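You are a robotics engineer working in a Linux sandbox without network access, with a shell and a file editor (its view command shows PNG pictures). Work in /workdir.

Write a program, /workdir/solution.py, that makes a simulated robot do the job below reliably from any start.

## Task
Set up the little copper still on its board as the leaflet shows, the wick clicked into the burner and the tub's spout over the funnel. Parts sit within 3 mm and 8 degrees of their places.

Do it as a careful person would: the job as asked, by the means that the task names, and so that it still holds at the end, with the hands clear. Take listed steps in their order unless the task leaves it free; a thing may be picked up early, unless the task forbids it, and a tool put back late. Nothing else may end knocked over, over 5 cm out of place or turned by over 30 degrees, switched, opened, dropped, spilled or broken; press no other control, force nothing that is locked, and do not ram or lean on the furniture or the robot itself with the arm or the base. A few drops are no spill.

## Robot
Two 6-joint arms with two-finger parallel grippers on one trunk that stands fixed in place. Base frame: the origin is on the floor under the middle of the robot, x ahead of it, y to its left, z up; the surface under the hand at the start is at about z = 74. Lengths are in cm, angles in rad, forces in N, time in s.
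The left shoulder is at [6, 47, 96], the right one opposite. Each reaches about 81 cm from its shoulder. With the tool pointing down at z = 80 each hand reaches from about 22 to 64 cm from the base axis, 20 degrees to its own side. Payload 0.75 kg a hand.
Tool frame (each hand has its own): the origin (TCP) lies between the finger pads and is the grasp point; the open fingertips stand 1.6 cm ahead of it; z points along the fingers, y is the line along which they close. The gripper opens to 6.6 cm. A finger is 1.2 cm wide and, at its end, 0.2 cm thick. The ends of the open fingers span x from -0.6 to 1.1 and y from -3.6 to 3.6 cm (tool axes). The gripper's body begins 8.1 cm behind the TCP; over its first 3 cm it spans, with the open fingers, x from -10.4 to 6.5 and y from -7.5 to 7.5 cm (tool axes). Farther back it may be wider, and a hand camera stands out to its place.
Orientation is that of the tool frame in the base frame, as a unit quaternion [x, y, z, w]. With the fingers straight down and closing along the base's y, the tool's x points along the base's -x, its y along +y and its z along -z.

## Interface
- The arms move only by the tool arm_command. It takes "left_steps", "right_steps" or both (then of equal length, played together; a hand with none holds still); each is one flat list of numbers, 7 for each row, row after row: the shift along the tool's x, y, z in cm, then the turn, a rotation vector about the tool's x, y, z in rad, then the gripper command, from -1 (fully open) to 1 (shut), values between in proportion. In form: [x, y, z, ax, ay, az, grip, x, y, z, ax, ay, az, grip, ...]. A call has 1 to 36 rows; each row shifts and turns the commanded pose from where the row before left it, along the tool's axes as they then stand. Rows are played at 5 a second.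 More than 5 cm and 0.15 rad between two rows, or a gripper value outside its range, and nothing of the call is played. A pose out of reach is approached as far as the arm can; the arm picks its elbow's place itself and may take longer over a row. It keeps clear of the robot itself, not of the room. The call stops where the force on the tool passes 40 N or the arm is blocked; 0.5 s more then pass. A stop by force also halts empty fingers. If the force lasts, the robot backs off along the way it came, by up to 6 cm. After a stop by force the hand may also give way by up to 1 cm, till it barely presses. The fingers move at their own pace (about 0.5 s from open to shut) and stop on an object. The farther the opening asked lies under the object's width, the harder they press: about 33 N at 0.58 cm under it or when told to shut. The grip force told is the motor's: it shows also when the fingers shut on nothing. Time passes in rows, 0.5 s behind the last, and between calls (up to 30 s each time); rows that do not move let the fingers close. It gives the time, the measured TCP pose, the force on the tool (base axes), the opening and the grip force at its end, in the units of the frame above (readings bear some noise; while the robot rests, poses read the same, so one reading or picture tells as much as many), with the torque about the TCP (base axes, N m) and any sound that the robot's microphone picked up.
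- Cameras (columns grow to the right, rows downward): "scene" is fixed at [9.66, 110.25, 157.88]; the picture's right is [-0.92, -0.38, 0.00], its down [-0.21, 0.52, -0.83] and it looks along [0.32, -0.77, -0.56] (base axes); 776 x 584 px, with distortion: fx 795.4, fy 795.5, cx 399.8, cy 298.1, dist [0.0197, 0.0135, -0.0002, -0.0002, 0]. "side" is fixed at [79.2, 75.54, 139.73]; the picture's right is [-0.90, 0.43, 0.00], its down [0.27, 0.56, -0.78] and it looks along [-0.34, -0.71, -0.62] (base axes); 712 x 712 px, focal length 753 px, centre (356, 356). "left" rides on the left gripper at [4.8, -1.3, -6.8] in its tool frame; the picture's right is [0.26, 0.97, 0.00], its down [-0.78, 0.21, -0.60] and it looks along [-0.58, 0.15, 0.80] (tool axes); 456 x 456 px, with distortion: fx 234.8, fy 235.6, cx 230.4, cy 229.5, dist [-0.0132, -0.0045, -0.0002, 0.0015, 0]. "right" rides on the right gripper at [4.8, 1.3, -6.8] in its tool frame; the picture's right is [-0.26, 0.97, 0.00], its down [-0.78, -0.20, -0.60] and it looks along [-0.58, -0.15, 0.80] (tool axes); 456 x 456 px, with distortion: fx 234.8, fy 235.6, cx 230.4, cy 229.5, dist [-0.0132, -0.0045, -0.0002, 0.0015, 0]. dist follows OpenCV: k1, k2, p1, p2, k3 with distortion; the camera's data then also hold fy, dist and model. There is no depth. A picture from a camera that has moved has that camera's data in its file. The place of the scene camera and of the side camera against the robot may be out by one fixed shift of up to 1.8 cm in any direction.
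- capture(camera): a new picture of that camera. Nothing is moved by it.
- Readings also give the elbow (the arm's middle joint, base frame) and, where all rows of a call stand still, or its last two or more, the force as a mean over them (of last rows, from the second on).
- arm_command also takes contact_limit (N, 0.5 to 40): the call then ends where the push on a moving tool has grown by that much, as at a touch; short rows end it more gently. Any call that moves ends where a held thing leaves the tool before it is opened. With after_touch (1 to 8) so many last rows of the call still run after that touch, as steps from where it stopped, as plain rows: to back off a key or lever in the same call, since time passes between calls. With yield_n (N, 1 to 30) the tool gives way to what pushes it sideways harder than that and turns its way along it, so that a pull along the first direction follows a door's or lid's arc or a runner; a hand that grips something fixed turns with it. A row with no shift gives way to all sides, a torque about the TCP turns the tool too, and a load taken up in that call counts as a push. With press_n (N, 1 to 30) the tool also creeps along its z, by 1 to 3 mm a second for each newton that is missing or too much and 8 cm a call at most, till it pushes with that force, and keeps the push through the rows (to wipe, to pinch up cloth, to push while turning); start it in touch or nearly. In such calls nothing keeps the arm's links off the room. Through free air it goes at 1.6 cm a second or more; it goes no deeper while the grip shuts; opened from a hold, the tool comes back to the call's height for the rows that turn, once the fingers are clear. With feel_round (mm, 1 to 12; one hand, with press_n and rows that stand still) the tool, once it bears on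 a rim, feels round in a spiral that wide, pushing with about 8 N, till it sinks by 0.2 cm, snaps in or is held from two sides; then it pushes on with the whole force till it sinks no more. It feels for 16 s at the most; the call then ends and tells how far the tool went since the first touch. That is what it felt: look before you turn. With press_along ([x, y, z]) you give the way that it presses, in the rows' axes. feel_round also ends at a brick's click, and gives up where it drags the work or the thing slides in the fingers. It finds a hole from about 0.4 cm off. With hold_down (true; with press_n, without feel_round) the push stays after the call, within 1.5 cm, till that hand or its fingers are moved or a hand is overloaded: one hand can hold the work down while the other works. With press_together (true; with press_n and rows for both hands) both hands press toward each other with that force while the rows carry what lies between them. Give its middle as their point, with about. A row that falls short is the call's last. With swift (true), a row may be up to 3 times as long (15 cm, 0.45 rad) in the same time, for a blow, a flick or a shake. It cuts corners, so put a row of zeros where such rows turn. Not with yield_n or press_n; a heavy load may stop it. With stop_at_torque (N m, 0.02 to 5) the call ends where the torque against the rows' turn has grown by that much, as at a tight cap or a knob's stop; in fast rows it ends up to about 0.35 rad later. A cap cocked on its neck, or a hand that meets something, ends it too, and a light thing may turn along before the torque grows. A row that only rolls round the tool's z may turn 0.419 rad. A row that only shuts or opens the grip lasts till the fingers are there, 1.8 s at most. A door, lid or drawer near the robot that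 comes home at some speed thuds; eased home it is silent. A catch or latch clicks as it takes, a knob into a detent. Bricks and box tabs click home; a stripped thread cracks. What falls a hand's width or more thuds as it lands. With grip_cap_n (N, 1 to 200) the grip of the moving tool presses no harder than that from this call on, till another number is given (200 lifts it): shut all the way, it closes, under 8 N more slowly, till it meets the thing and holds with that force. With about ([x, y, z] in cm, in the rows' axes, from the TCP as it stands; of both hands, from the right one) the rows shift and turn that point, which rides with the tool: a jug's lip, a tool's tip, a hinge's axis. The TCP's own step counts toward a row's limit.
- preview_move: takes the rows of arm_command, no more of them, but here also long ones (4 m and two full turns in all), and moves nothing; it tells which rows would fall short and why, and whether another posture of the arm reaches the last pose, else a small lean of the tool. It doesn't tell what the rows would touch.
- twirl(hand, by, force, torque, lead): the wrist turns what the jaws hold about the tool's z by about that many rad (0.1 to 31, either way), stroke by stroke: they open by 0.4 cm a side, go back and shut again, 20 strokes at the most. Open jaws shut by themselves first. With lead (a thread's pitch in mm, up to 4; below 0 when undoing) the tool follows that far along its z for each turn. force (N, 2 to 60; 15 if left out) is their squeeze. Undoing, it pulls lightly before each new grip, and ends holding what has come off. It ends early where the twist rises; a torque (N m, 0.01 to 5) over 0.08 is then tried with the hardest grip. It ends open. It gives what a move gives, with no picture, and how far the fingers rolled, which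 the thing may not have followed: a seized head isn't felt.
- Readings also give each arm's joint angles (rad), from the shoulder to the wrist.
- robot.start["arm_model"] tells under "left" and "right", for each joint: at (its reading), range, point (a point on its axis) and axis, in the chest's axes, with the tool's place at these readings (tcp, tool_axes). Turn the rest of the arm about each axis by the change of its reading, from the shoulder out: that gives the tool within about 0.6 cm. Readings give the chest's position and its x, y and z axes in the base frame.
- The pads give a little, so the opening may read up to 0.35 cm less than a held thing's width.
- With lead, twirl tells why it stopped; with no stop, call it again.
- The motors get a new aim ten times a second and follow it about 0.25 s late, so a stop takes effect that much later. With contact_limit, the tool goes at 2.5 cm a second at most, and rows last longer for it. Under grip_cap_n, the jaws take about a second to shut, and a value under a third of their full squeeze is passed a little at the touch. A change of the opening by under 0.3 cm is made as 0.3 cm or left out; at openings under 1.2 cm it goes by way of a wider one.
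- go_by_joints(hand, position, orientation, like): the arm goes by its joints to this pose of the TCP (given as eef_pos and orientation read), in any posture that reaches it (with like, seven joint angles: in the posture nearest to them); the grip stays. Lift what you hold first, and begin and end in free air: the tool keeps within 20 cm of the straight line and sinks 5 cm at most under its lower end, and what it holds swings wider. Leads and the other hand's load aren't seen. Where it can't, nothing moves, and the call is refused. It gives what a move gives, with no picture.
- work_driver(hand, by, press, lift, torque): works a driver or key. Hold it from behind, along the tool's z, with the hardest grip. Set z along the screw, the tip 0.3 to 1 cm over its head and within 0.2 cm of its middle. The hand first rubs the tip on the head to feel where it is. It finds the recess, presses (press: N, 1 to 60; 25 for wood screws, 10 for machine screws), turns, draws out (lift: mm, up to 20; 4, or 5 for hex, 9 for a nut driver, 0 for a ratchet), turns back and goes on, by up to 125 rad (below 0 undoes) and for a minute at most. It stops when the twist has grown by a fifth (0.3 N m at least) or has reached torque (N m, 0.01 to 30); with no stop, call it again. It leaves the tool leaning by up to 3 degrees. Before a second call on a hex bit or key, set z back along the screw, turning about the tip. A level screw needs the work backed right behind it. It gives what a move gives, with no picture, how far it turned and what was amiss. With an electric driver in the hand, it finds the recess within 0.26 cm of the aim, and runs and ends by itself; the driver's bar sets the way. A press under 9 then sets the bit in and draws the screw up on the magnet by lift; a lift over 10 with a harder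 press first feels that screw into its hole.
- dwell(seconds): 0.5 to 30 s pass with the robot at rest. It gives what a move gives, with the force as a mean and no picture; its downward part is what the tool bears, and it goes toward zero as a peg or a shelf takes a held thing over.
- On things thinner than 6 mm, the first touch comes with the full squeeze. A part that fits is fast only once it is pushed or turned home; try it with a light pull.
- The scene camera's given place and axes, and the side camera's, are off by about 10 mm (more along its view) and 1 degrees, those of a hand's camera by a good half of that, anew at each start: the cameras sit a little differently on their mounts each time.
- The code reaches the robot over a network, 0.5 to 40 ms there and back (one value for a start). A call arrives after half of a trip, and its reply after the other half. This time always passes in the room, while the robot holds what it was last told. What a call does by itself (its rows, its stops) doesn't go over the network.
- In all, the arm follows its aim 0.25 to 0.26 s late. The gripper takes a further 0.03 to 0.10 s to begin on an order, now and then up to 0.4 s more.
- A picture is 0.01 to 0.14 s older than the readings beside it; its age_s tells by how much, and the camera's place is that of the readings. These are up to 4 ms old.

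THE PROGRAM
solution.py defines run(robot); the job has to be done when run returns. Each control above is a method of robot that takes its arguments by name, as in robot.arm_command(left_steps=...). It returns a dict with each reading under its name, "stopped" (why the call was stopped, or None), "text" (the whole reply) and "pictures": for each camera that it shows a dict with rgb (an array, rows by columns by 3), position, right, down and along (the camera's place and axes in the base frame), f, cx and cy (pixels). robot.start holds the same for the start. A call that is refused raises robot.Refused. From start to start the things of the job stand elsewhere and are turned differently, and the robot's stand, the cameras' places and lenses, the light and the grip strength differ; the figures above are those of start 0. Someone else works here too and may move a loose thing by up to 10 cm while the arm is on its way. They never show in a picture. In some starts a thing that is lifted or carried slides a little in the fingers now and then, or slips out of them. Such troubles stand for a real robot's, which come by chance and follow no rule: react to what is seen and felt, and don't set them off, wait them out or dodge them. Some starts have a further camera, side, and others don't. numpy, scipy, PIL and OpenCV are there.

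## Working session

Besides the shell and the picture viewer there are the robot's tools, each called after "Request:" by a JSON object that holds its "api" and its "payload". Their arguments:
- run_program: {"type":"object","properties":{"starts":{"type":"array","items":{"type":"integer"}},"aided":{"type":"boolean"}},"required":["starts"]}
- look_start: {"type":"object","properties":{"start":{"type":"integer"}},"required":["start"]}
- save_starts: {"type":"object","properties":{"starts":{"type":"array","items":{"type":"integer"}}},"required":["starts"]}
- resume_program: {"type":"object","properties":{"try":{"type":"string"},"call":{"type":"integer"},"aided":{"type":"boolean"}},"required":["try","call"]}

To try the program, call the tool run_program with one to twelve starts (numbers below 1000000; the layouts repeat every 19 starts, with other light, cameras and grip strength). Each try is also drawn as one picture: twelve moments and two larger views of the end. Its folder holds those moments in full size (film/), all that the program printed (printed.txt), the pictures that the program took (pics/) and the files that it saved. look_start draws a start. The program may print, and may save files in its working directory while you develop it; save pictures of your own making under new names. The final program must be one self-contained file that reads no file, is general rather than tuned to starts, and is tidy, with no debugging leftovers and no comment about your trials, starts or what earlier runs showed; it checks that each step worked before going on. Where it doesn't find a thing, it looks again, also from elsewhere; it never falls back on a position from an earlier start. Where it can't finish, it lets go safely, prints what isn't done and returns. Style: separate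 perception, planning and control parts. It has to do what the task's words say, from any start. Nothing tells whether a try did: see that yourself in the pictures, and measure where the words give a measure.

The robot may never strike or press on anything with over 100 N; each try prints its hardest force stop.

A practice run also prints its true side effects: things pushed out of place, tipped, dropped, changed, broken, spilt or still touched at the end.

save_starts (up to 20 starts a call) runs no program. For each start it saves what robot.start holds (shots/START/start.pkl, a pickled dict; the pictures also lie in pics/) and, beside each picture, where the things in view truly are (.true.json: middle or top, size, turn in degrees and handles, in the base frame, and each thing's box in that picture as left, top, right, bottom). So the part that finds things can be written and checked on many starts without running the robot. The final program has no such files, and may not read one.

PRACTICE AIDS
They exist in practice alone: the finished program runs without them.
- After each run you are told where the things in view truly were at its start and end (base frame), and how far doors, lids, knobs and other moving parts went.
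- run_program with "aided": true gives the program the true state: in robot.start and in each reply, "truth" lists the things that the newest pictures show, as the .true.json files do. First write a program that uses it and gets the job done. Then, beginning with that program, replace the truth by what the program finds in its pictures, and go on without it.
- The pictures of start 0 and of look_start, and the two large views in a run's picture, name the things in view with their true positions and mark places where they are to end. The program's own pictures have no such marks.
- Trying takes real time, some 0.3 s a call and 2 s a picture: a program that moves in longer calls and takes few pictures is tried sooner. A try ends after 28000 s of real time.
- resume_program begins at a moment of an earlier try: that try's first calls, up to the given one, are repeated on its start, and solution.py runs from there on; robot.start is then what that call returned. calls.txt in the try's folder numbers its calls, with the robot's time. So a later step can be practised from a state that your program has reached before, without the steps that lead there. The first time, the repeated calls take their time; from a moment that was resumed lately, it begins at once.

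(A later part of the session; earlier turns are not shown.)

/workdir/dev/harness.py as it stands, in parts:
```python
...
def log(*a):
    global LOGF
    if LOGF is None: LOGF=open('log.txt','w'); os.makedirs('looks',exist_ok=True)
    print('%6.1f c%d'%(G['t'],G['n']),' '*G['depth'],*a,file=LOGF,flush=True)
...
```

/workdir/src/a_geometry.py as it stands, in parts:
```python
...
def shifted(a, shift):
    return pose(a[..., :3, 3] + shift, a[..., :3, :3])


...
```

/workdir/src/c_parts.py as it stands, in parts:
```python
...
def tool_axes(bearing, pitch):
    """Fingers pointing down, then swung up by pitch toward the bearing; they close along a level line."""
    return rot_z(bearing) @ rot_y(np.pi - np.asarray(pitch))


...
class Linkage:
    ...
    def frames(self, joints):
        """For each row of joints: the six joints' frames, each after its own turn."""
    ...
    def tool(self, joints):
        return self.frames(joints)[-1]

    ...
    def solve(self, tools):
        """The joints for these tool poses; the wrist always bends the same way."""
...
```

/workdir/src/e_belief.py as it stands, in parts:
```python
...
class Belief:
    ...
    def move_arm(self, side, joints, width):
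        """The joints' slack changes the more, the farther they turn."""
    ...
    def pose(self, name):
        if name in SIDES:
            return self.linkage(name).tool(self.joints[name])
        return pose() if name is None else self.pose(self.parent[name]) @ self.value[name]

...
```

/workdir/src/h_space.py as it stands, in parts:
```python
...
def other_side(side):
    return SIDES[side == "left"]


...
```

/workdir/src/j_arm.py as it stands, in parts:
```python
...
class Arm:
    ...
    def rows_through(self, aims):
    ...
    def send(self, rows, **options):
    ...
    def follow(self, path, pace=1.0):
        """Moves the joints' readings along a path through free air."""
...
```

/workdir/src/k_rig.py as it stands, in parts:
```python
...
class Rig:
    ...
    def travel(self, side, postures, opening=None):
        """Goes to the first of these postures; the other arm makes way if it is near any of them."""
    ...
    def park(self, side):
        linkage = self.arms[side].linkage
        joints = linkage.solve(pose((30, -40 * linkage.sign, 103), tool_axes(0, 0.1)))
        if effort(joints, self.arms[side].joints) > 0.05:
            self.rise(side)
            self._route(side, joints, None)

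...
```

```bash
cd /workdir && cat dev/wt.py | head -50; tail -20 dev/w3.py
```

```text
# python dev/wt.py RUN name i j ...: which contour points of a thing are matched (green) or not (red)
import sys; argv=sys.argv
exec(open('/workdir/dev/see.py').read().split('if __name__')[0])
o=dict(half=228,n=2); o.update({a.split('=')[0]:int(a.split('=')[1]) for a in argv[3:] if '=' in a}); ims=[]; name=argv[2]
for i in [int(a) for a in argv[3:] if '=' not in a]:
    B0,B,pics,w,T=load_look(argv[1],i)
    for p in pics:
        f=Fit(B,p,[name]); z=1290/o['n']/2/o['half']; c=p.size/2 if o['half']>=228 else p.project(B.pose((p.side,'camera')),apply(B.pose(name),part_points(name).mean(0)))
        im=draw(p,None,c,o['half'],z,1.2)
        if f.scores:
          for q,k,wt in zip(f.outline.pixels,f.outline.contour,f.weight):
            q=z*(o['half']+c-q); cv2.circle(im,tuple((q*16).astype(int).tolist()),22 if k else 10,(0,255,0) if wt>.6 else (0,255,255) if wt>.3 else (0,0,255),-1,cv2.LINE_AA,4)
        cv2.putText(im,f'{i} {p.side} {f.scores.get(name,0):.2f}',(5,18),0,.55,(255,255,255),1); ims.append(im)
sheet(ims,'/workdir/v/a.png',o['n'])
__name__='x'
exec(open('/workdir/dev/t7.py').read())
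np.set_printoptions(precision=1,suppress=True,linewidth=250)
for k in map(int,sys.argv[1:]):
    B,T=world(k); B.add_thing('burner',seat_pose(B,SEATS['burner']),np.zeros(6))
    print(k,Site(B,'wick',B.pose('wick'),hold=WICK_ANYHOW).least_cost)
    for n in B.things():
        if n!='wick' and np.linalg.norm(B.pose(n)[:2,3]-B.pose('wick')[:2,3])<30:
            b=B.branch(); b.forget(n); s=Site(b,'wick',B.pose('wick'),hold=WICK_ANYHOW); c=s.grips[1]; i=np.unravel_index(c.argmin(),c.shape); t=s.grips[0][i[1:]]
            print('  without',n,B.pose(n)[:3,3],round(s.least_cost,1),i[0],'skew',WICK_ANYHOW.skews[i[2]]/DEG,'z',t[:3,2],'y',t[:3,1])
```

```bash
cd /workdir && cat > solution.py <<'F'
exec(open('/workdir/dev/harness.py').read())
G['light']=True
VAR={'now':[(14,28),(14,28),(0,0)],'e42':[(14,42),(14,42),(0,0)],'e56':[(20,56),(20,56),(0,0)],'slow42':[(14,42),(14,42),(7,21),(0,0)],
 'ease56':[(20,56),(20,56),(5,14),(0,0)],'short42':[(21,56),(0,0)],'decay':[(14,36),(-10,-30),(8,24),(-6,-18),(4,12),(0,0)]}
@guarded
def run(robot):
    rig=Rig(robot); dice=np.random.default_rng(0); R={}
    for side in SIDES:
        rig.park(other_side(side)); arm=rig.arms[side]; L=arm.linkage
        for p,lean in (((50,-4*L.sign,97),.6),):
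            t=pose(p,tool_axes(.75*L.sign,lean)); rig.travel(side,L.solve(t)[None])
            for name,pat in VAR.items():
                arm.follow(L.solve(shifted(t,[2*UP,0*UP]))); base=arm.aim; out=[]
                for i in range(13):
                    aim=shifted(base,np.r_[dice.normal(size=2)*.12,-.04*i]); sh=[]
                    for w,e in pat:
                        W=L.frames(np.array([arm.joints-np.array([w,0,e,0,0,0])*1e-3,arm.joints]))[4][:,:3,3]; sh.append(W[0]-W[1])
                    arm.send(arm.rows_through(shifted(aim,np.array(sh)))); out.append(np.r_[arm.tool[:3,3]-arm.aim[:3,3],1e3*(arm.joints-arm.aim_joints)[:3]])
                out=np.array(out); d=np.diff(out[1:],axis=0); R[side,name]=out
                log(side,'%-8s'%name,'step xy %.2f z %.2f'%(np.sqrt((d[:,:2]**2).sum(1).mean()),np.sqrt((d[:,2]**2).mean())),'first',out[1,:3]-out[0,:3],'joints mean',out[1:,3:].mean(0).round(),'sd',d[:,3:].std(0).round(1))
            rig.belief.move_arm(side,arm.joints,arm.width)
    pickle.dump(R,open('wig.pkl','wb'))
F
```

```text
(no output)
```

Request:
{"api": "run_program", "payload": {"starts": [247,250,239,263], "aided": true}}

```text
start 247: the program ran to its end; ended at 262 s after 202 calls; force stops 0; side effects: none; picture: runs/049_start247/film.png
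truly, at the start (base frame, cm): still board middle [53.0, 5.0, 75.5], turned -90.0 degrees; spirit burner middle [42.5, 47.9, 75.3], turned 29.0 degrees; iron trivet middle [45.8, 27.8, 77.1], turned -105.0 degrees; copper boiler middle [61.6, 29.0, 78.4], turned -88.0 degrees; mash sieve middle [66.6, 11.0, 75.6], turned -98.0 degrees; copper helmet middle [51.6, 43.9, 77.3], turned -105.0 degrees; oak pillar middle [64.6, -38.1, 78.3], turned 83.0 degrees; cooling tub middle [61.6, -27.6, 77.9], turned -1.0 degrees; copper coil middle [65.1, -7.6, 78.2], turned 12.0 degrees; swan neck pipe middle [35.2, -1.8, 79.5], turned -88.0 degrees; dial thermometer middle [39.6, 15.7, 75.7], turned 118.0 degrees; blue flask middle [62.5, -17.8, 76.8], turned 169.0 degrees; small funnel middle [44.1, -20.7, 75.5], turned 142.0 degrees; wick plug middle [34.2, 31.1, 75.0], turned 54.0 degrees; pipe holder middle [35.1, 1.2, 76.5], turned -88.0 degrees
truly, at the end (base frame, cm): still board middle [53.0, 5.0, 75.5], turned -90.0 degrees; spirit burner middle [42.5, 47.9, 75.3], turned 29.0 degrees; iron trivet middle [45.8, 27.8, 77.1], turned -105.0 degrees; copper boiler middle [61.6, 29.0, 78.4], turned -88.0 degrees; mash sieve middle [66.6, 11.0, 75.6], turned -98.0 degrees; copper helmet middle [51.6, 43.9, 77.3], turned -105.0 degrees; oak pillar middle [64.6, -38.1, 78.3], turned 83.0 degrees; cooling tub middle [61.6, -27.6, 77.9], turned -1.0 degrees; copper coil middle [65.1, -7.6, 78.2], turned 12.0 degrees; swan neck pipe middle [35.2, -1.8, 79.5], turned -88.0 degrees; dial thermometer middle [39.6, 15.7, 75.7], turned 118.0 degrees; blue flask middle [62.5, -17.8, 76.8], turned 169.0 degrees; small funnel middle [44.1, -20.7, 75.5], turned 142.0 degrees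; wick plug middle [34.2, 31.1, 75.0], turned 54.0 degrees; pipe holder middle [35.1, 1.2, 76.5], turned -88.0 degrees; leaflet middle [81.9, 10.2, 87.3], turned -87.0 degrees

start 250: the program ran to its end; ended at 257 s after 202 calls; force stops 0; side effects: none; picture: runs/049_start250/film.png
truly, at the start (base frame, cm): still board middle [46.2, 2.2, 75.5], turned 87.0 degrees; spirit burner middle [34.5, 42.6, 75.3], turned 109.0 degrees; iron trivet middle [37.0, 28.2, 77.1], turned 94.0 degrees; copper boiler middle [55.7, 28.3, 78.4], turned 155.0 degrees; mash sieve middle [38.9, 51.4, 75.6], turned -25.0 degrees; copper helmet middle [58.9, 45.3, 77.3], turned 161.0 degrees; oak pillar middle [49.4, -27.7, 78.3], turned -178.0 degrees; cooling tub middle [35.9, -45.5, 77.9], turned 120.0 degrees; copper coil middle [64.8, -25.3, 78.2], turned 86.0 degrees; swan neck pipe middle [30.7, 0.0, 79.5], turned -87.0 degrees; dial thermometer middle [62.8, 13.2, 75.7], turned -31.0 degrees; blue flask middle [40.5, -20.2, 76.8], turned 79.0 degrees; small funnel middle [49.4, -18.6, 75.5], turned -101.0 degrees; wick plug middle [62.8, 4.2, 75.0], turned 1.0 degrees; pipe holder middle [30.5, 3.0, 76.5], turned -87.0 degrees
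truly, at the end (base frame, cm): still board middle [46.2, 2.2, 75.5], turned 87.0 degrees; spirit burner middle [34.5, 42.6, 75.3], turned 109.0 degrees; iron trivet middle [37.0, 28.2, 77.1], turned 94.0 degrees; copper boiler middle [55.7, 28.3, 78.4], turned 155.0 degrees; mash sieve middle [38.9, 51.4, 75.6], turned -25.0 degrees; copper helmet middle [58.9, 45.3, 77.3], turned 161.0 degrees; oak pillar middle [49.4, -27.7, 78.3], turned -178.0 degrees; cooling tub middle [35.9, -45.5, 77.9], turned 120.0 degrees; copper coil middle [64.8, -25.3, 78.2], turned 86.0 degrees; swan neck pipe middle [30.7, 0.0, 79.5], turned -87.0 degrees; dial thermometer middle [62.8, 13.2, 75.7], turned -31.0 degrees; blue flask middle [40.5, -20.2, 76.8], turned 79.0 degrees; small funnel middle [49.4, -18.6, 75.5], turned -101.0 degrees; wick plug middle [62.8, 4.2, 75.0], turned 1.0 degrees; pipe holder middle [30.5, 3.0, 76.5], turned -87.0 degrees; leaflet middle [79.1, 1.7, 87.3], turned -87.0 degrees

start 239: the program ran to its end; ended at 260 s after 202 calls; force stops 0; side effects: none; picture: runs/049_start239/film.png
truly, at the start (base frame, cm): still board middle [48.8, 11.5, 75.5], turned -92.0 degrees; spirit burner middle [40.0, 64.8, 75.3], turned -32.0 degrees; iron trivet middle [44.9, 51.7, 77.1], turned 173.0 degrees; copper boiler middle [48.1, 36.8, 78.4], turned -97.0 degrees; mash sieve middle [62.8, 37.0, 75.6], turned -137.0 degrees; copper helmet middle [62.0, 14.0, 77.3], turned 40.0 degrees; oak pillar middle [61.2, -24.9, 78.3], turned 24.0 degrees; cooling tub middle [54.2, -10.6, 77.9], turned 9.0 degrees; copper coil middle [40.1, -8.5, 78.2], turned -91.0 degrees; swan neck pipe middle [29.4, 9.8, 79.5], turned -96.0 degrees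; dial thermometer middle [29.9, 23.5, 76.5], turned -69.0 degrees; blue flask middle [36.1, -16.9, 76.8], turned 116.0 degrees; small funnel middle [35.6, -31.9, 75.5], turned -109.0 degrees; wick plug middle [36.7, 29.9, 75.0], turned 101.0 degrees; pipe holder middle [29.7, 12.9, 76.5], turned -96.0 degrees
truly, at the end (base frame, cm): still board middle [48.8, 11.5, 75.5], turned -92.0 degrees; spirit burner middle [40.0, 64.8, 75.3], turned -32.0 degrees; iron trivet middle [44.9, 51.7, 77.1], turned 173.0 degrees; copper boiler middle [48.1, 36.8, 78.4], turned -97.0 degrees; mash sieve middle [62.8, 37.0, 75.6], turned -137.0 degrees; copper helmet middle [62.0, 14.0, 77.3], turned 40.0 degrees; oak pillar middle [61.2, -24.9, 78.3], turned 24.0 degrees; cooling tub middle [54.2, -10.6, 77.9], turned 9.0 degrees; copper coil middle [40.1, -8.5, 78.2], turned -91.0 degrees; swan neck pipe middle [29.4, 9.8, 79.5], turned -96.0 degrees; dial thermometer middle [29.9, 23.5, 76.5], turned -69.0 degrees; blue flask middle [36.1, -16.9, 76.8], turned 116.0 degrees; small funnel middle [35.6, -31.9, 75.5], turned -109.0 degrees; wick plug middle [36.7, 29.9, 75.0], turned 101.0 degrees; leaflet middle [77.6, 11.8, 87.3], turned -90.0 degrees; pipe holder middle [29.7, 12.9, 76.5], turned -96.0 degrees

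start 263: the program ran to its end; ended at 262 s after 202 calls; force stops 0; side effects: none; picture: runs/049_start263/film.png
truly, at the start (base frame, cm): still board middle [56.6, 9.8, 75.5], turned 116.0 degrees; spirit burner middle [49.4, 48.5, 75.3], turned -119.0 degrees; iron trivet middle [35.4, 35.7, 77.1], turned -172.0 degrees; copper boiler middle [56.8, 35.4, 78.4], turned 86.0 degrees; mash sieve middle [41.2, 54.3, 75.6], turned 139.0 degrees; copper helmet middle [58.6, 55.5, 77.3], turned -107.0 degrees; oak pillar middle [54.5, -35.0, 78.3], turned -109.0 degrees; cooling tub middle [63.8, -17.0, 77.9], turned 111.0 degrees; copper coil middle [43.1, -30.6, 78.2], turned -119.0 degrees; swan neck pipe middle [37.8, 3.4, 79.5], turned -83.0 degrees; dial thermometer middle [38.6, 14.1, 76.5], turned 94.0 degrees; blue flask middle [45.1, -20.5, 76.8], turned -9.0 degrees; small funnel middle [47.8, -12.6, 75.5], turned 135.0 degrees; wick plug middle [68.3, 31.7, 75.0], turned 155.0 degrees; pipe holder middle [37.4, 6.4, 76.5], turned -83.0 degrees
truly, at the end (base frame, cm): still board middle [56.6, 9.8, 75.5], turned 116.0 degrees; spirit burner middle [49.4, 48.5, 75.3], turned -119.0 degrees; iron trivet middle [35.4, 35.7, 77.1], turned -172.0 degrees; copper boiler middle [56.8, 35.4, 78.4], turned 86.0 degrees; mash sieve middle [41.2, 54.3, 75.6], turned 139.0 degrees; copper helmet middle [58.6, 55.5, 77.3], turned -107.0 degrees; oak pillar middle [54.5, -35.0, 78.3], turned -109.0 degrees; cooling tub middle [63.8, -17.0, 77.9], turned 111.0 degrees; copper coil middle [43.1, -30.6, 78.2], turned -119.0 degrees; swan neck pipe middle [37.8, 3.4, 79.5], turned -83.0 degrees; dial thermometer middle [38.6, 14.1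, 76.5], turned 94.0 degrees; blue flask middle [45.1, -20.5, 76.8], turned -9.0 degrees; small funnel middle [47.8, -12.6, 75.5], turned 135.0 degrees; wick plug middle [68.3, 31.7, 75.0], turned 155.0 degrees; pipe holder middle [37.4, 6.4, 76.5], turned -83.0 degrees; leaflet middle [86.0, 7.4, 87.3], turned -90.0 degrees
```

```bash
cd /workdir && for k in 247 250 239 263; do echo $k; grep step runs/049_start$k/log.txt | cut -c13-150; done
```

```text
247
left now      step xy 0.09 z 0.22 first [-0.    0.08 -0.17] joints mean [-3. 14. -3.] sd [1.3 3.7 3.5]
left e42      step xy 0.15 z 0.31 first [-0.08  0.03 -0.33] joints mean [-4. 11. -3.] sd [2.1 4.4 8.7]
left e56      step xy 0.17 z 0.48 first [ 0.11 -0.08 -0.09] joints mean [-4. 14. -8.] sd [1.9 7.1 6. ]
left slow42   step xy 0.12 z 0.17 first [-0.01  0.04  0.25] joints mean [-4. 10. -2.] sd [1.9 4.3 5.1]
left ease56   step xy 0.16 z 0.29 first [-0.11 -0.04 -0.84] joints mean [-4. 16. -8.] sd [2.  4.8 8.6]
left short42  step xy 0.17 z 0.32 first [0.01 0.02 0.09] joints mean [-6.  9. -1.] sd [2.5 5.9 6.3]
 left decay    step xy 0.14 z 0.34 first [-0.18  0.03 -0.31] joints mean [-0. 12. 11.] sd [2.2 4.2 7. ]
 right now      step xy 0.12 z 0.38 first [-0.07 -0.18 -0.49] joints mean [-4. 15. -3.] sd [2.  6.1 5.5]
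 right e42      step xy 0.13 z 0.43 first [ 0.07 -0.15 -0.17] joints mean [-3. 14. -3.] sd [2.1 6.9 6. ]
 right e56      step xy 0.15 z 0.42 first [-0.16 -0.17 -0.52] joints mean [-3. 15. -3.] sd [2.  6.8 8.3]
 right slow42   step xy 0.14 z 0.46 first [ 0.    0.11 -0.01] joints mean [-4. 16. -6.] sd [2.2 8.1 3.9]
 right ease56   step xy 0.12 z 0.43 first [ 0.02 -0.14  0.17] joints mean [-4. 15. -5.] sd [1.8 7.4 5.6]
 right short42  step xy 0.18 z 0.29 first [-0.06 -0.08 -0.13] joints mean [-4. 12. -2.] sd [3.  3.6 6.7]
 right decay    step xy 0.19 z 0.54 first [-0.19 -0.15 -0.45] joints mean [-0. 16.  8.] sd [1.9 5.3 9.4]
250
left now      step xy 0.09 z 0.23 first [ 0.06  0.07 -0.03] joints mean [-5. 11. -3.] sd [1.2 3.7 5.1]
left e42      step xy 0.09 z 0.25 first [ 0.07  0.   -0.06] joints mean [-3. 10. -2.] sd [1.1 3.7 5.1]
left e56      step xy 0.09 z 0.50 first [ 0.14 -0.02 -0.04] joints mean [-3. 14. -4.] sd [1.6 7.2 4.8]
left slow42   step xy 0.08 z 0.30 first [-0.    0.05  0.32] joints mean [-0. 11. -1.] sd [1.1 5.4 4.7]
left ease56   step xy 0.11 z 0.22 first [ 0.06 -0.02 -0.71] joints mean [-3. 13.  2.] sd [1.5 4.8 4.7]
left short42  step xy 0.11 z 0.37 first [-0.11 -0.01 -0.01] joints mean [-1. 13. -4.] sd [1.6 5.9 5. ]
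 left decay    step xy 0.11 z 0.31 first [-0.02 -0.08 -0.01] joints mean [ 1. 14.  7.] sd [1.7 5.  4.6]
 right now      step xy 0.09 z 0.47 first [-0.06  0.03 -0.1 ] joints mean [-2. 13. -6.] sd [1.7 7.2 2.2]
 right e42      step xy 0.11 z 0.44 first [ 0.01  0.07 -0.08] joints mean [-3. 15. -6.] sd [1.7 7.4 4.7]
 right e56      step xy 0.12 z 0.37 first [-0.14  0.05 -0.1 ] joints mean [-4. 14. -5.] sd [1.9 6.4 6.2]
 right slow42   step xy 0.08 z 0.44 first [0.03 0.1  0.26] joints mean [-2. 18. -4.] sd [0.9 7.2 5.6]
 right ease56   step xy 0.11 z 0.46 first [-0.03 -0.06  0.35] joints mean [-2. 12. -2.] sd [2.  8.  4.8]
 right short42  step xy 0.11 z 0.24 first [-0.1   0.11  0.14] joints mean [-3. 11. -2.] sd [1.  3.8 6.5]
 right decay    step xy 0.12 z 0.36 first [ 0.14 -0.04  0.12] joints mean [-0. 14.  4.] sd [1.4 5.9 5.4]
239
left now      step xy 0.10 z 0.21 first [-0.    0.11 -0.3 ] joints mean [-3. 11. -3.] sd [1.4 4.2 5.4]
left e42      step xy 0.08 z 0.31 first [ 0.06  0.01 -0.15] joints mean [-3.  9. -3.] sd [1.4 4.3 3.5]
left e56      step xy 0.10 z 0.44 first [-0.13 -0.15 -0.14] joints mean [-1. 15. -3.] sd [1.4 6.8 4.6]
left slow42   step xy 0.09 z 0.37 first [ 0.04 -0.02  0.44] joints mean [-2. 12. -0.] sd [1.1 4.9 5.3]
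left ease56   step xy 0.10 z 0.28 first [ 0.14 -0.06 -0.33] joints mean [-1. 13. -5.] sd [0.9 4.3 7.2]
left short42  step xy 0.10 z 0.43 first [-0.21  0.07 -0.2 ] joints mean [-2. 15. -9.] sd [1.2 6.1 4.7]
 left decay    step xy 0.07 z 0.33 first [0.09 0.06 0.04] joints mean [ 1. 10. 10.] sd [1.1 4.6 4.1]
 right now      step xy 0.10 z 0.49 first [0.14 0.02 0.05] joints mean [-3. 14. -5.] sd [1.5 7.4 4.2]
 right e42      step xy 0.09 z 0.51 first [ 0.01 -0.02  0.02] joints mean [-3. 16. -2.] sd [1.6 8.2 4.5]
 right e56      step xy 0.09 z 0.45 first [-0.04 -0.03 -0.2 ] joints mean [-3. 17. -8.] sd [1.2 7.2 4.7]
 right slow42   step xy 0.06 z 0.45 first [-0.01  0.06 -0.01] joints mean [-3. 19. -4.] sd [0.6 8.  4.2]
 right ease56   step xy 0.08 z 0.59 first [-0.14 -0.05 -0.02] joints mean [-3. 15. -2.] sd [1.1 7.5 5. ]
 right short42  step xy 0.11 z 0.31 first [-0.09 -0.02 -0.12] joints mean [-3. 13. -4.] sd [1.6 3.9 4.4]
 right decay    step xy 0.08 z 0.37 first [-0.12  0.09 -0.16] joints mean [ 0. 12. 10.] sd [1.6 6.5 6. ]
263
left now      step xy 0.05 z 0.22 first [-0.04 -0.03  0.04] joints mean [-3. 13. -0.] sd [1.  3.7 2.4]
left e42      step xy 0.05 z 0.26 first [-0.01  0.   -0.34] joints mean [-5. 10. -1.] sd [0.9 3.9 1.4]
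left e56      step xy 0.08 z 0.47 first [-0.1   0.   -0.45] joints mean [-5. 12. -2.] sd [1.1 7.6 3.4]
left slow42   step xy 0.10 z 0.33 first [-0.02  0.01  0.52] joints mean [-2. 12.  2.] sd [1.5 4.4 4.1]
left ease56   step xy 0.08 z 0.26 first [ 0.12  0.05 -0.62] joints mean [-3. 14.  0.] sd [1.  4.8 3.3]
left short42  step xy 0.08 z 0.35 first [-0.   -0.    0.04] joints mean [-5. 10.  0.] sd [1.3 6.6 2.8]
 left decay    step xy 0.05 z 0.31 first [-0.02  0.01  0.1 ] joints mean [-1. 10. 11.] sd [0.6 4.4 3.7]
 right now      step xy 0.08 z 0.36 first [-0.03  0.01 -0.08] joints mean [-3. 12. -5.] sd [0.9 6.4 4.4]
 right e42      step xy 0.07 z 0.41 first [-0.04  0.11 -0.01] joints mean [-3. 14. -5.] sd [1.3 8.2 3.2]
 right e56      step xy 0.07 z 0.42 first [-0.02 -0.08 -0.15] joints mean [-4.  9.  1.] sd [1.2 7.2 4.6]
 right slow42   step xy 0.06 z 0.44 first [-0.06  0.09  0.04] joints mean [-3. 16. -3.] sd [0.9 7.5 3.2]
 right ease56   step xy 0.04 z 0.49 first [ 0.   -0.01  0.39] joints mean [-3. 12. -3.] sd [0.7 7.9 2.1]
 right short42  step xy 0.07 z 0.19 first [-0.03 -0.   -0.08] joints mean [-4. 11. -6.] sd [1.2 3.9 4.2]
 right decay    step xy 0.06 z 0.35 first [-0.01 -0.04 -0.13] joints mean [-1. 13.  3.] sd [1.  6.3 2.9]
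```

```bash
cd /workdir && ls && ls src dev && wc -l src/*.py && cat dev/build.sh && bash dev/build.sh && wc -l solution.py && python -c "import ast,sys; ast.parse(open('solution.py').read()); print('ok')"
```

```text
dev
pics
runs
shots
solution.py
src
start0
v
dev:
__pycache__
all.sh
ba1.pkl
ba1.py
ba2.pkl
ba2.py
ba3.pkl
ba3.py
base0.py
both.sh
build.sh
cal1.py
cal2.py
cal3.py
col.pkl
dr.py
ed.py
ev.py
final_041.py
fing.pkl
fing1.py
fing2.pkl
fing2.py
fitspout.py
handbox.txt
handview.py
harness.py
hist.py
ident.py
k1.py
kin.py
lab.pkl
layouts.pkl
lg.sh
lg2.sh
lib.py
load.py
models0.py
montage.py
noise.py
partlib.py
parts.txt
parts_fit.txt
plot.py
s1.py
see.py
sheet.py
show2.py
st.py
st2.py
t1.py
t10.py
t11.py
t12.py
t13.py
t14.py
t15.py
t16.py
t17.py
t18.py
t19.py
t2.py
t20.py
t21.py
t22.py
t23.py
t24.py
t3.py
t4.py
t5.py
t6.py
t7.py
t8.py
t9.py
tr1.py
tr2.py
tr3.py
util.py
w1.py
w2.py
w3.py
wt.py

src:
a_geometry.py
b_shapes.py
c_parts.py
d_picture.py
e_belief.py
f_tracker.py
g_finder.py
h_space.py
i_plans.py
j_arm.py
k_rig.py
l_skills.py
m_job.py
   143 src/a_geometry.py
   177 src/b_shapes.py
   262 src/c_parts.py
   167 src/d_picture.py
   154 src/e_belief.py
   159 src/f_tracker.py
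   291 src/g_finder.py
   138 src/h_space.py
   480 src/i_plans.py
   136 src/j_arm.py
   162 src/k_rig.py
   233 src/l_skills.py
   131 src/m_job.py
  2633 total
# bash dev/build.sh : the self-contained solution.py ; bash dev/build.sh dev : the logging stub
cd /workdir
if [ "$1" = dev ]; then cat > solution.py <<'F'
exec(open('/workdir/dev/harness.py').read())
@guarded
def run(robot):
    job=Job(robot); job.MOST_TROUBLES=8
    job.run()
F
else python - <<'F'
import glob
parts=[open(f).read().strip('\n') for f in sorted(glob.glob('/workdir/src/*.py'))]
open('/workdir/solution.py','w').write('\n\n\n'.join(parts)+'\n')
F
fi
2644 solution.py
ok
```

```bash
cd /workdir && bash dev/build.sh dev && cat solution.py && cat dev/harness.py && cat dev/ev.py
```

```text
exec(open('/workdir/dev/harness.py').read())
@guarded
def run(robot):
    job=Job(robot); job.MOST_TROUBLES=8
    job.run()
import os
os.environ['OMP_NUM_THREADS']='1'; os.environ['OPENBLAS_NUM_THREADS']='1'
exec(open('/workdir/dev/util.py').read())
import traceback,functools
cv2.setNumThreads(1)
np.set_printoptions(precision=2,suppress=True,linewidth=200)
LOGF=None; G=dict(n=0,t=0.,truth={},t0=time.time(),depth=0,pic=0)
def log(*a):
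    global LOGF
    if LOGF is None: LOGF=open('log.txt','w'); os.makedirs('looks',exist_ok=True)
    print('%6.1f c%d'%(G['t'],G['n']),' '*G['depth'],*a,file=LOGF,flush=True)
class Spy:
    def __init__(s,r): s.r=r; s.start=r.start; s.Refused=r.Refused
    def __getattr__(s,k):
        f=getattr(s.r,k)
        def g(**kw):
            out=f(**kw); G['n']+=1; G['t']=out.get('time_s',G['t'])
            if k=='capture' and out.get('truth'): G['truth']=truth_poses(out['truth'])
            if out.get('stopped') or 'sound' in out.get('text','').lower() or 'heard' in out.get('text','').lower(): log('REPLY',k,out.get('stopped'),[l for l in out['text'].split('\n') if 'sound' in l.lower() or 'heard' in l.lower()])
            G['last']=out if k!='capture' else G.get('last')
            return out
        return g
def short(a):
    if isinstance(a,Column): return '%s col(%s %s lean%d b%d rise%.1f)'%(a.site.name,a.side,a.tool[:3,3],angle_between(-a.tool[:3,2],UP)/DEG,heading(-a.tool[:3,0])/DEG,a.site.rise)
    if isinstance(a,Seat): return 'seat(%s %s)'%(a.base,a.place[:3,3] if a.base is None else '')
    if isinstance(a,np.ndarray): return str(a) if a.size<=6 else '..'
    if isinstance(a,list) and a and not isinstance(a[0],str): return '..'
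    if isinstance(a,float): return '%.2f'%a
    return str(a)[:60]
def trace(cls,*names):
    for n in names:
        def mk(f,n):
            def g(s,*a,**k):
                log(n,*map(short,a)); G['depth']+=1
                try: return f(s,*a,**k)
                except Trouble as e: log('TROUBLE in',n,e); raise
                finally: G['depth']-=1
            return g
        if hasattr(cls,n): setattr(cls,n,mk(getattr(cls,n),n))
trace(Handler,'pick','place','insert','release','press_wick','give_up'); trace(Rig,'park','survey','find_again','take_view','still_there'); trace(Job,'inspect')
_track=track
def track(B,pics,watched):
    G['pic']+=1; i=G['pic']; B0=B.branch(); sc=_track(B,pics,watched)
    pickle.dump(({k:v for k,v in B0.__dict__.items() if k!='shape'}|dict(shape=list(B0.shape)),[(pic.side,pic.arms,dict(rgb=cv2.imencode('.png',pic.rgb)[1],f=pic.focal[0],fy=pic.focal[1],cx=pic.centre[0],cy=pic.centre[1],dist=pic.dist,position=pic.told[:3,3],right=pic.told[:3,0],down=pic.told[:3,1],along=pic.told[:3,2])) for pic in pics],watched,B.value,B.parent,G['truth']),open('looks/%03d.pkl'%i,'wb')) if not G.get('light') else None
    w=watched[0] if watched else None; extra=''
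    if w in SEATS and B.parent.get(w) in SIDES:
        extra='inhand %s'%difference(B.value[w],B0.value[w])[:3]
    elif w in B.value: extra='moved %s'%difference(B.pose(w),B0.pose(w))[:3]
    log('L%d %s %s=%d'%(i,''.join(p.side[0] for p in pics),w,100*sc.get(w,-.01)),extra,'|',' '.join('%s%d'%(n[:3],100*v) for n,v in sc.items() if n!=w),'w%.2f'%pics[-1].arms[pics[-1].side][1])
    return sc
for _n in ('steer','lower'):
    def mk(f,n):
        def g(s,name,seat,sides,goal,**k):
            f(s,name,seat,sides,goal,**k); side=s.belief.parent[name]; T=G['truth']; tr=''
            if name in T and seat.base in T and name not in('pipe','wick'): tr='true %s'%(apply(T[seat.base],seat.place[:3,3])-T[name][:3,3]+goal)
            log(n,'h%.2f lack %s tilt %s doubt %.2f'%(goal[2],s.lacking(name,seat,goal),(seat_error(s.belief,name,seat)[3:]/DEG).round(1),s.belief.doubt(name,seat.base)),tr,'F',np.array(s.rig.arms[side].reply[side+'_contact_force']).round())
        return g
    setattr(Handler,_n,mk(getattr(Handler,_n),_n))
_open=Handler.set_opening
def so(s,side,o,*a):
    _open(s,side,o,*a); log('opening %.2f -> %.2f'%(o,s.rig.arms[side].width))
Handler.set_opening=so
_settle=Handler.settle
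def se(s,name,seat): log('settle',name,seat_error(s.belief,name,seat)*[1,1,1,57,57,57]); return _settle(s,name,seat)
Handler.settle=se
_ft=find_things
def find_things(B,pics,names,**k):
    t=time.process_time(); m=_ft(B,pics,names,**k)
    log('found',list(names),len(pics),{n:(round(float(v),2),B.pose(n)[:3,3].round(1).tolist(),int(angle_between(B.pose(n)[:3,2],UP)/DEG),int(heading(B.pose(n)[:3,0 if upright(B.pose(n)) else 2])/DEG)) for n,v in m.items()},'%.1fs'%(time.process_time()-t)); return m
def dump_state(job):
    B=job.belief; r=job.rig
    S=dict(B={k:v for k,v in B.__dict__.items() if k!='shape'}|dict(shape=list(B.shape)),mounts=r.mounts,holds={s:h.__dict__ for s,h in job.handler.holds.items()},doubted=r.doubted,job={k:v for k,v in job.__dict__.items() if k not in('rig','belief','handler','take_stock','step')},
        arms={s:{k:v for k,v in a.__dict__.items() if k not in('robot','reply','linkage')} for s,a in r.arms.items()})
    pickle.dump(S,open('state_%d.pkl'%G['n'],'wb')); log('STATE',G['n'],job.todo[:1])
_step=Job.step
def step_(s): dump_state(s); return _step(s)
Job.step=step_
def resumed(robot,path):
    S=pickle.load(open('/workdir/runs/'+path,'rb')); G['n']=int(path.split('_')[-1][:-4])
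    class Quiet:
        start=dict(robot.start); Refused=robot.Refused
    job=Job.__new__(Job); job.__dict__.update(S['job']); rig=job.rig=Rig.__new__(Rig); B=job.belief=rig.belief=Belief(); B.__dict__=S['B']
    B.shape={n:SHAPES[n] if n in SHAPES else FINGERS[n[1]] for n in B.shape}
    B.__dict__.setdefault('table_edges',np.array([(-1,0,28.5 if int(path.split('/')[0].split('start')[1])%19 in (0,13,16) else 24.5),(1,0,-75),(0,-1,-50),(0,1,-66.)]))
    rig.robot,rig.mounts,rig.doubted,rig.searches,rig.arms=robot,S['mounts'],S['doubted'],1,{}
    for s,d in S['arms'].items():
        a=rig.arms[s]=Arm.__new__(Arm); a.aim_known=True; a.bias=np.zeros(3); a.__dict__.update(d); a.robot,a.linkage,a.reply=robot,Linkage.nominal(s),{s+'_contact_force':[0,0,0],s+'_eef_pos':robot.start.get(s+'_eef_pos',Linkage.nominal(s).tool(a.joints)[:3,3]-a.bias)}
    job.handler=Handler(rig); job.handler.holds={s:Hold(**h) for s,h in S['holds'].items()}
    _d=dump_state
    return job
def guarded(f):
    def run(robot):
        try: f(Spy(robot))
        except Exception: log(traceback.format_exc()); print(traceback.format_exc()[-300:])
        log('END real %.0f cpu %.0f'%(time.time()-G['t0'],time.process_time()))
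    return run
_send=Arm.send; SENDS=[]
def send_(s,rows,**k):
    _send(s,rows,**k); r=s.reply
    SENDS.append((s.side,s.aim_joints,s.joints,np.array(r[s.side+'_contact_force']),np.array(r[s.side+'_ft_torque'])))
    if not G.get('light'): pickle.dump(SENDS,open('sends.pkl','wb'))
Arm.send=send_
_slide=Arm.slide
def slide_(s,shift,**k):
    _slide(s,shift,**k)
    if shift[2]==-0.34: log('push',s.reply[s.side+'_contact_force'],s.reply[s.side+'_eef_pos'])
Arm.slide=slide_
_look=Rig.look; SEEN={}
def look_(s,*a):
    r=_look(s,*a); SEEN.update(G['truth']); pickle.dump(SEEN,open('truth.pkl','wb')); return r
Rig.look=look_
INJECT=[]
_check=Handler.check_hold
def check_(s,name,sides,size):
    if name in INJECT:
        INJECT.remove(name); side=s.belief.parent[name]; log('INJECT',name)
        s.set_opening(side,min(6.6,s.holds[side].width+.5)); s.set_opening(side,0); raise Trouble('injected slip of the '+name)
    return _check(s,name,sides,size)
Handler.check_hold=check_
# errors of the parts against the board's plan and against their bases; python dev/ev.py RUN...
exec(open('/workdir/dev/util.py').read())
def judge(T):
    B=Belief(); out=[]
    for n,p in T.items(): B.add_thing(n,p)
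    for n,s in SEATS.items():
        if n not in T: out.append(n[:3]+' ??'); continue
        ideal=seat_pose(foreseen(B,n),s); e=misplacement(n,ideal,T[n]); r=seat_error(B,n,s)
        a,b,t=np.linalg.norm(e[:3]),np.linalg.norm(r[:3]),np.linalg.norm(e[3:])/DEG
        out.append('%s%s %.0f/%.0f'%('**' if max(a,b)>.26 or t>5 else '',n[:3],100*a,100*b)+(' %.0f°'%t if t>2 else ''))
    return ' '.join(out)
if __name__=='__main__':
  for run in sys.argv[1:]:
    print(run,judge(pickle.load(open(f'/workdir/runs/{run}/truth.pkl','rb'))))
```

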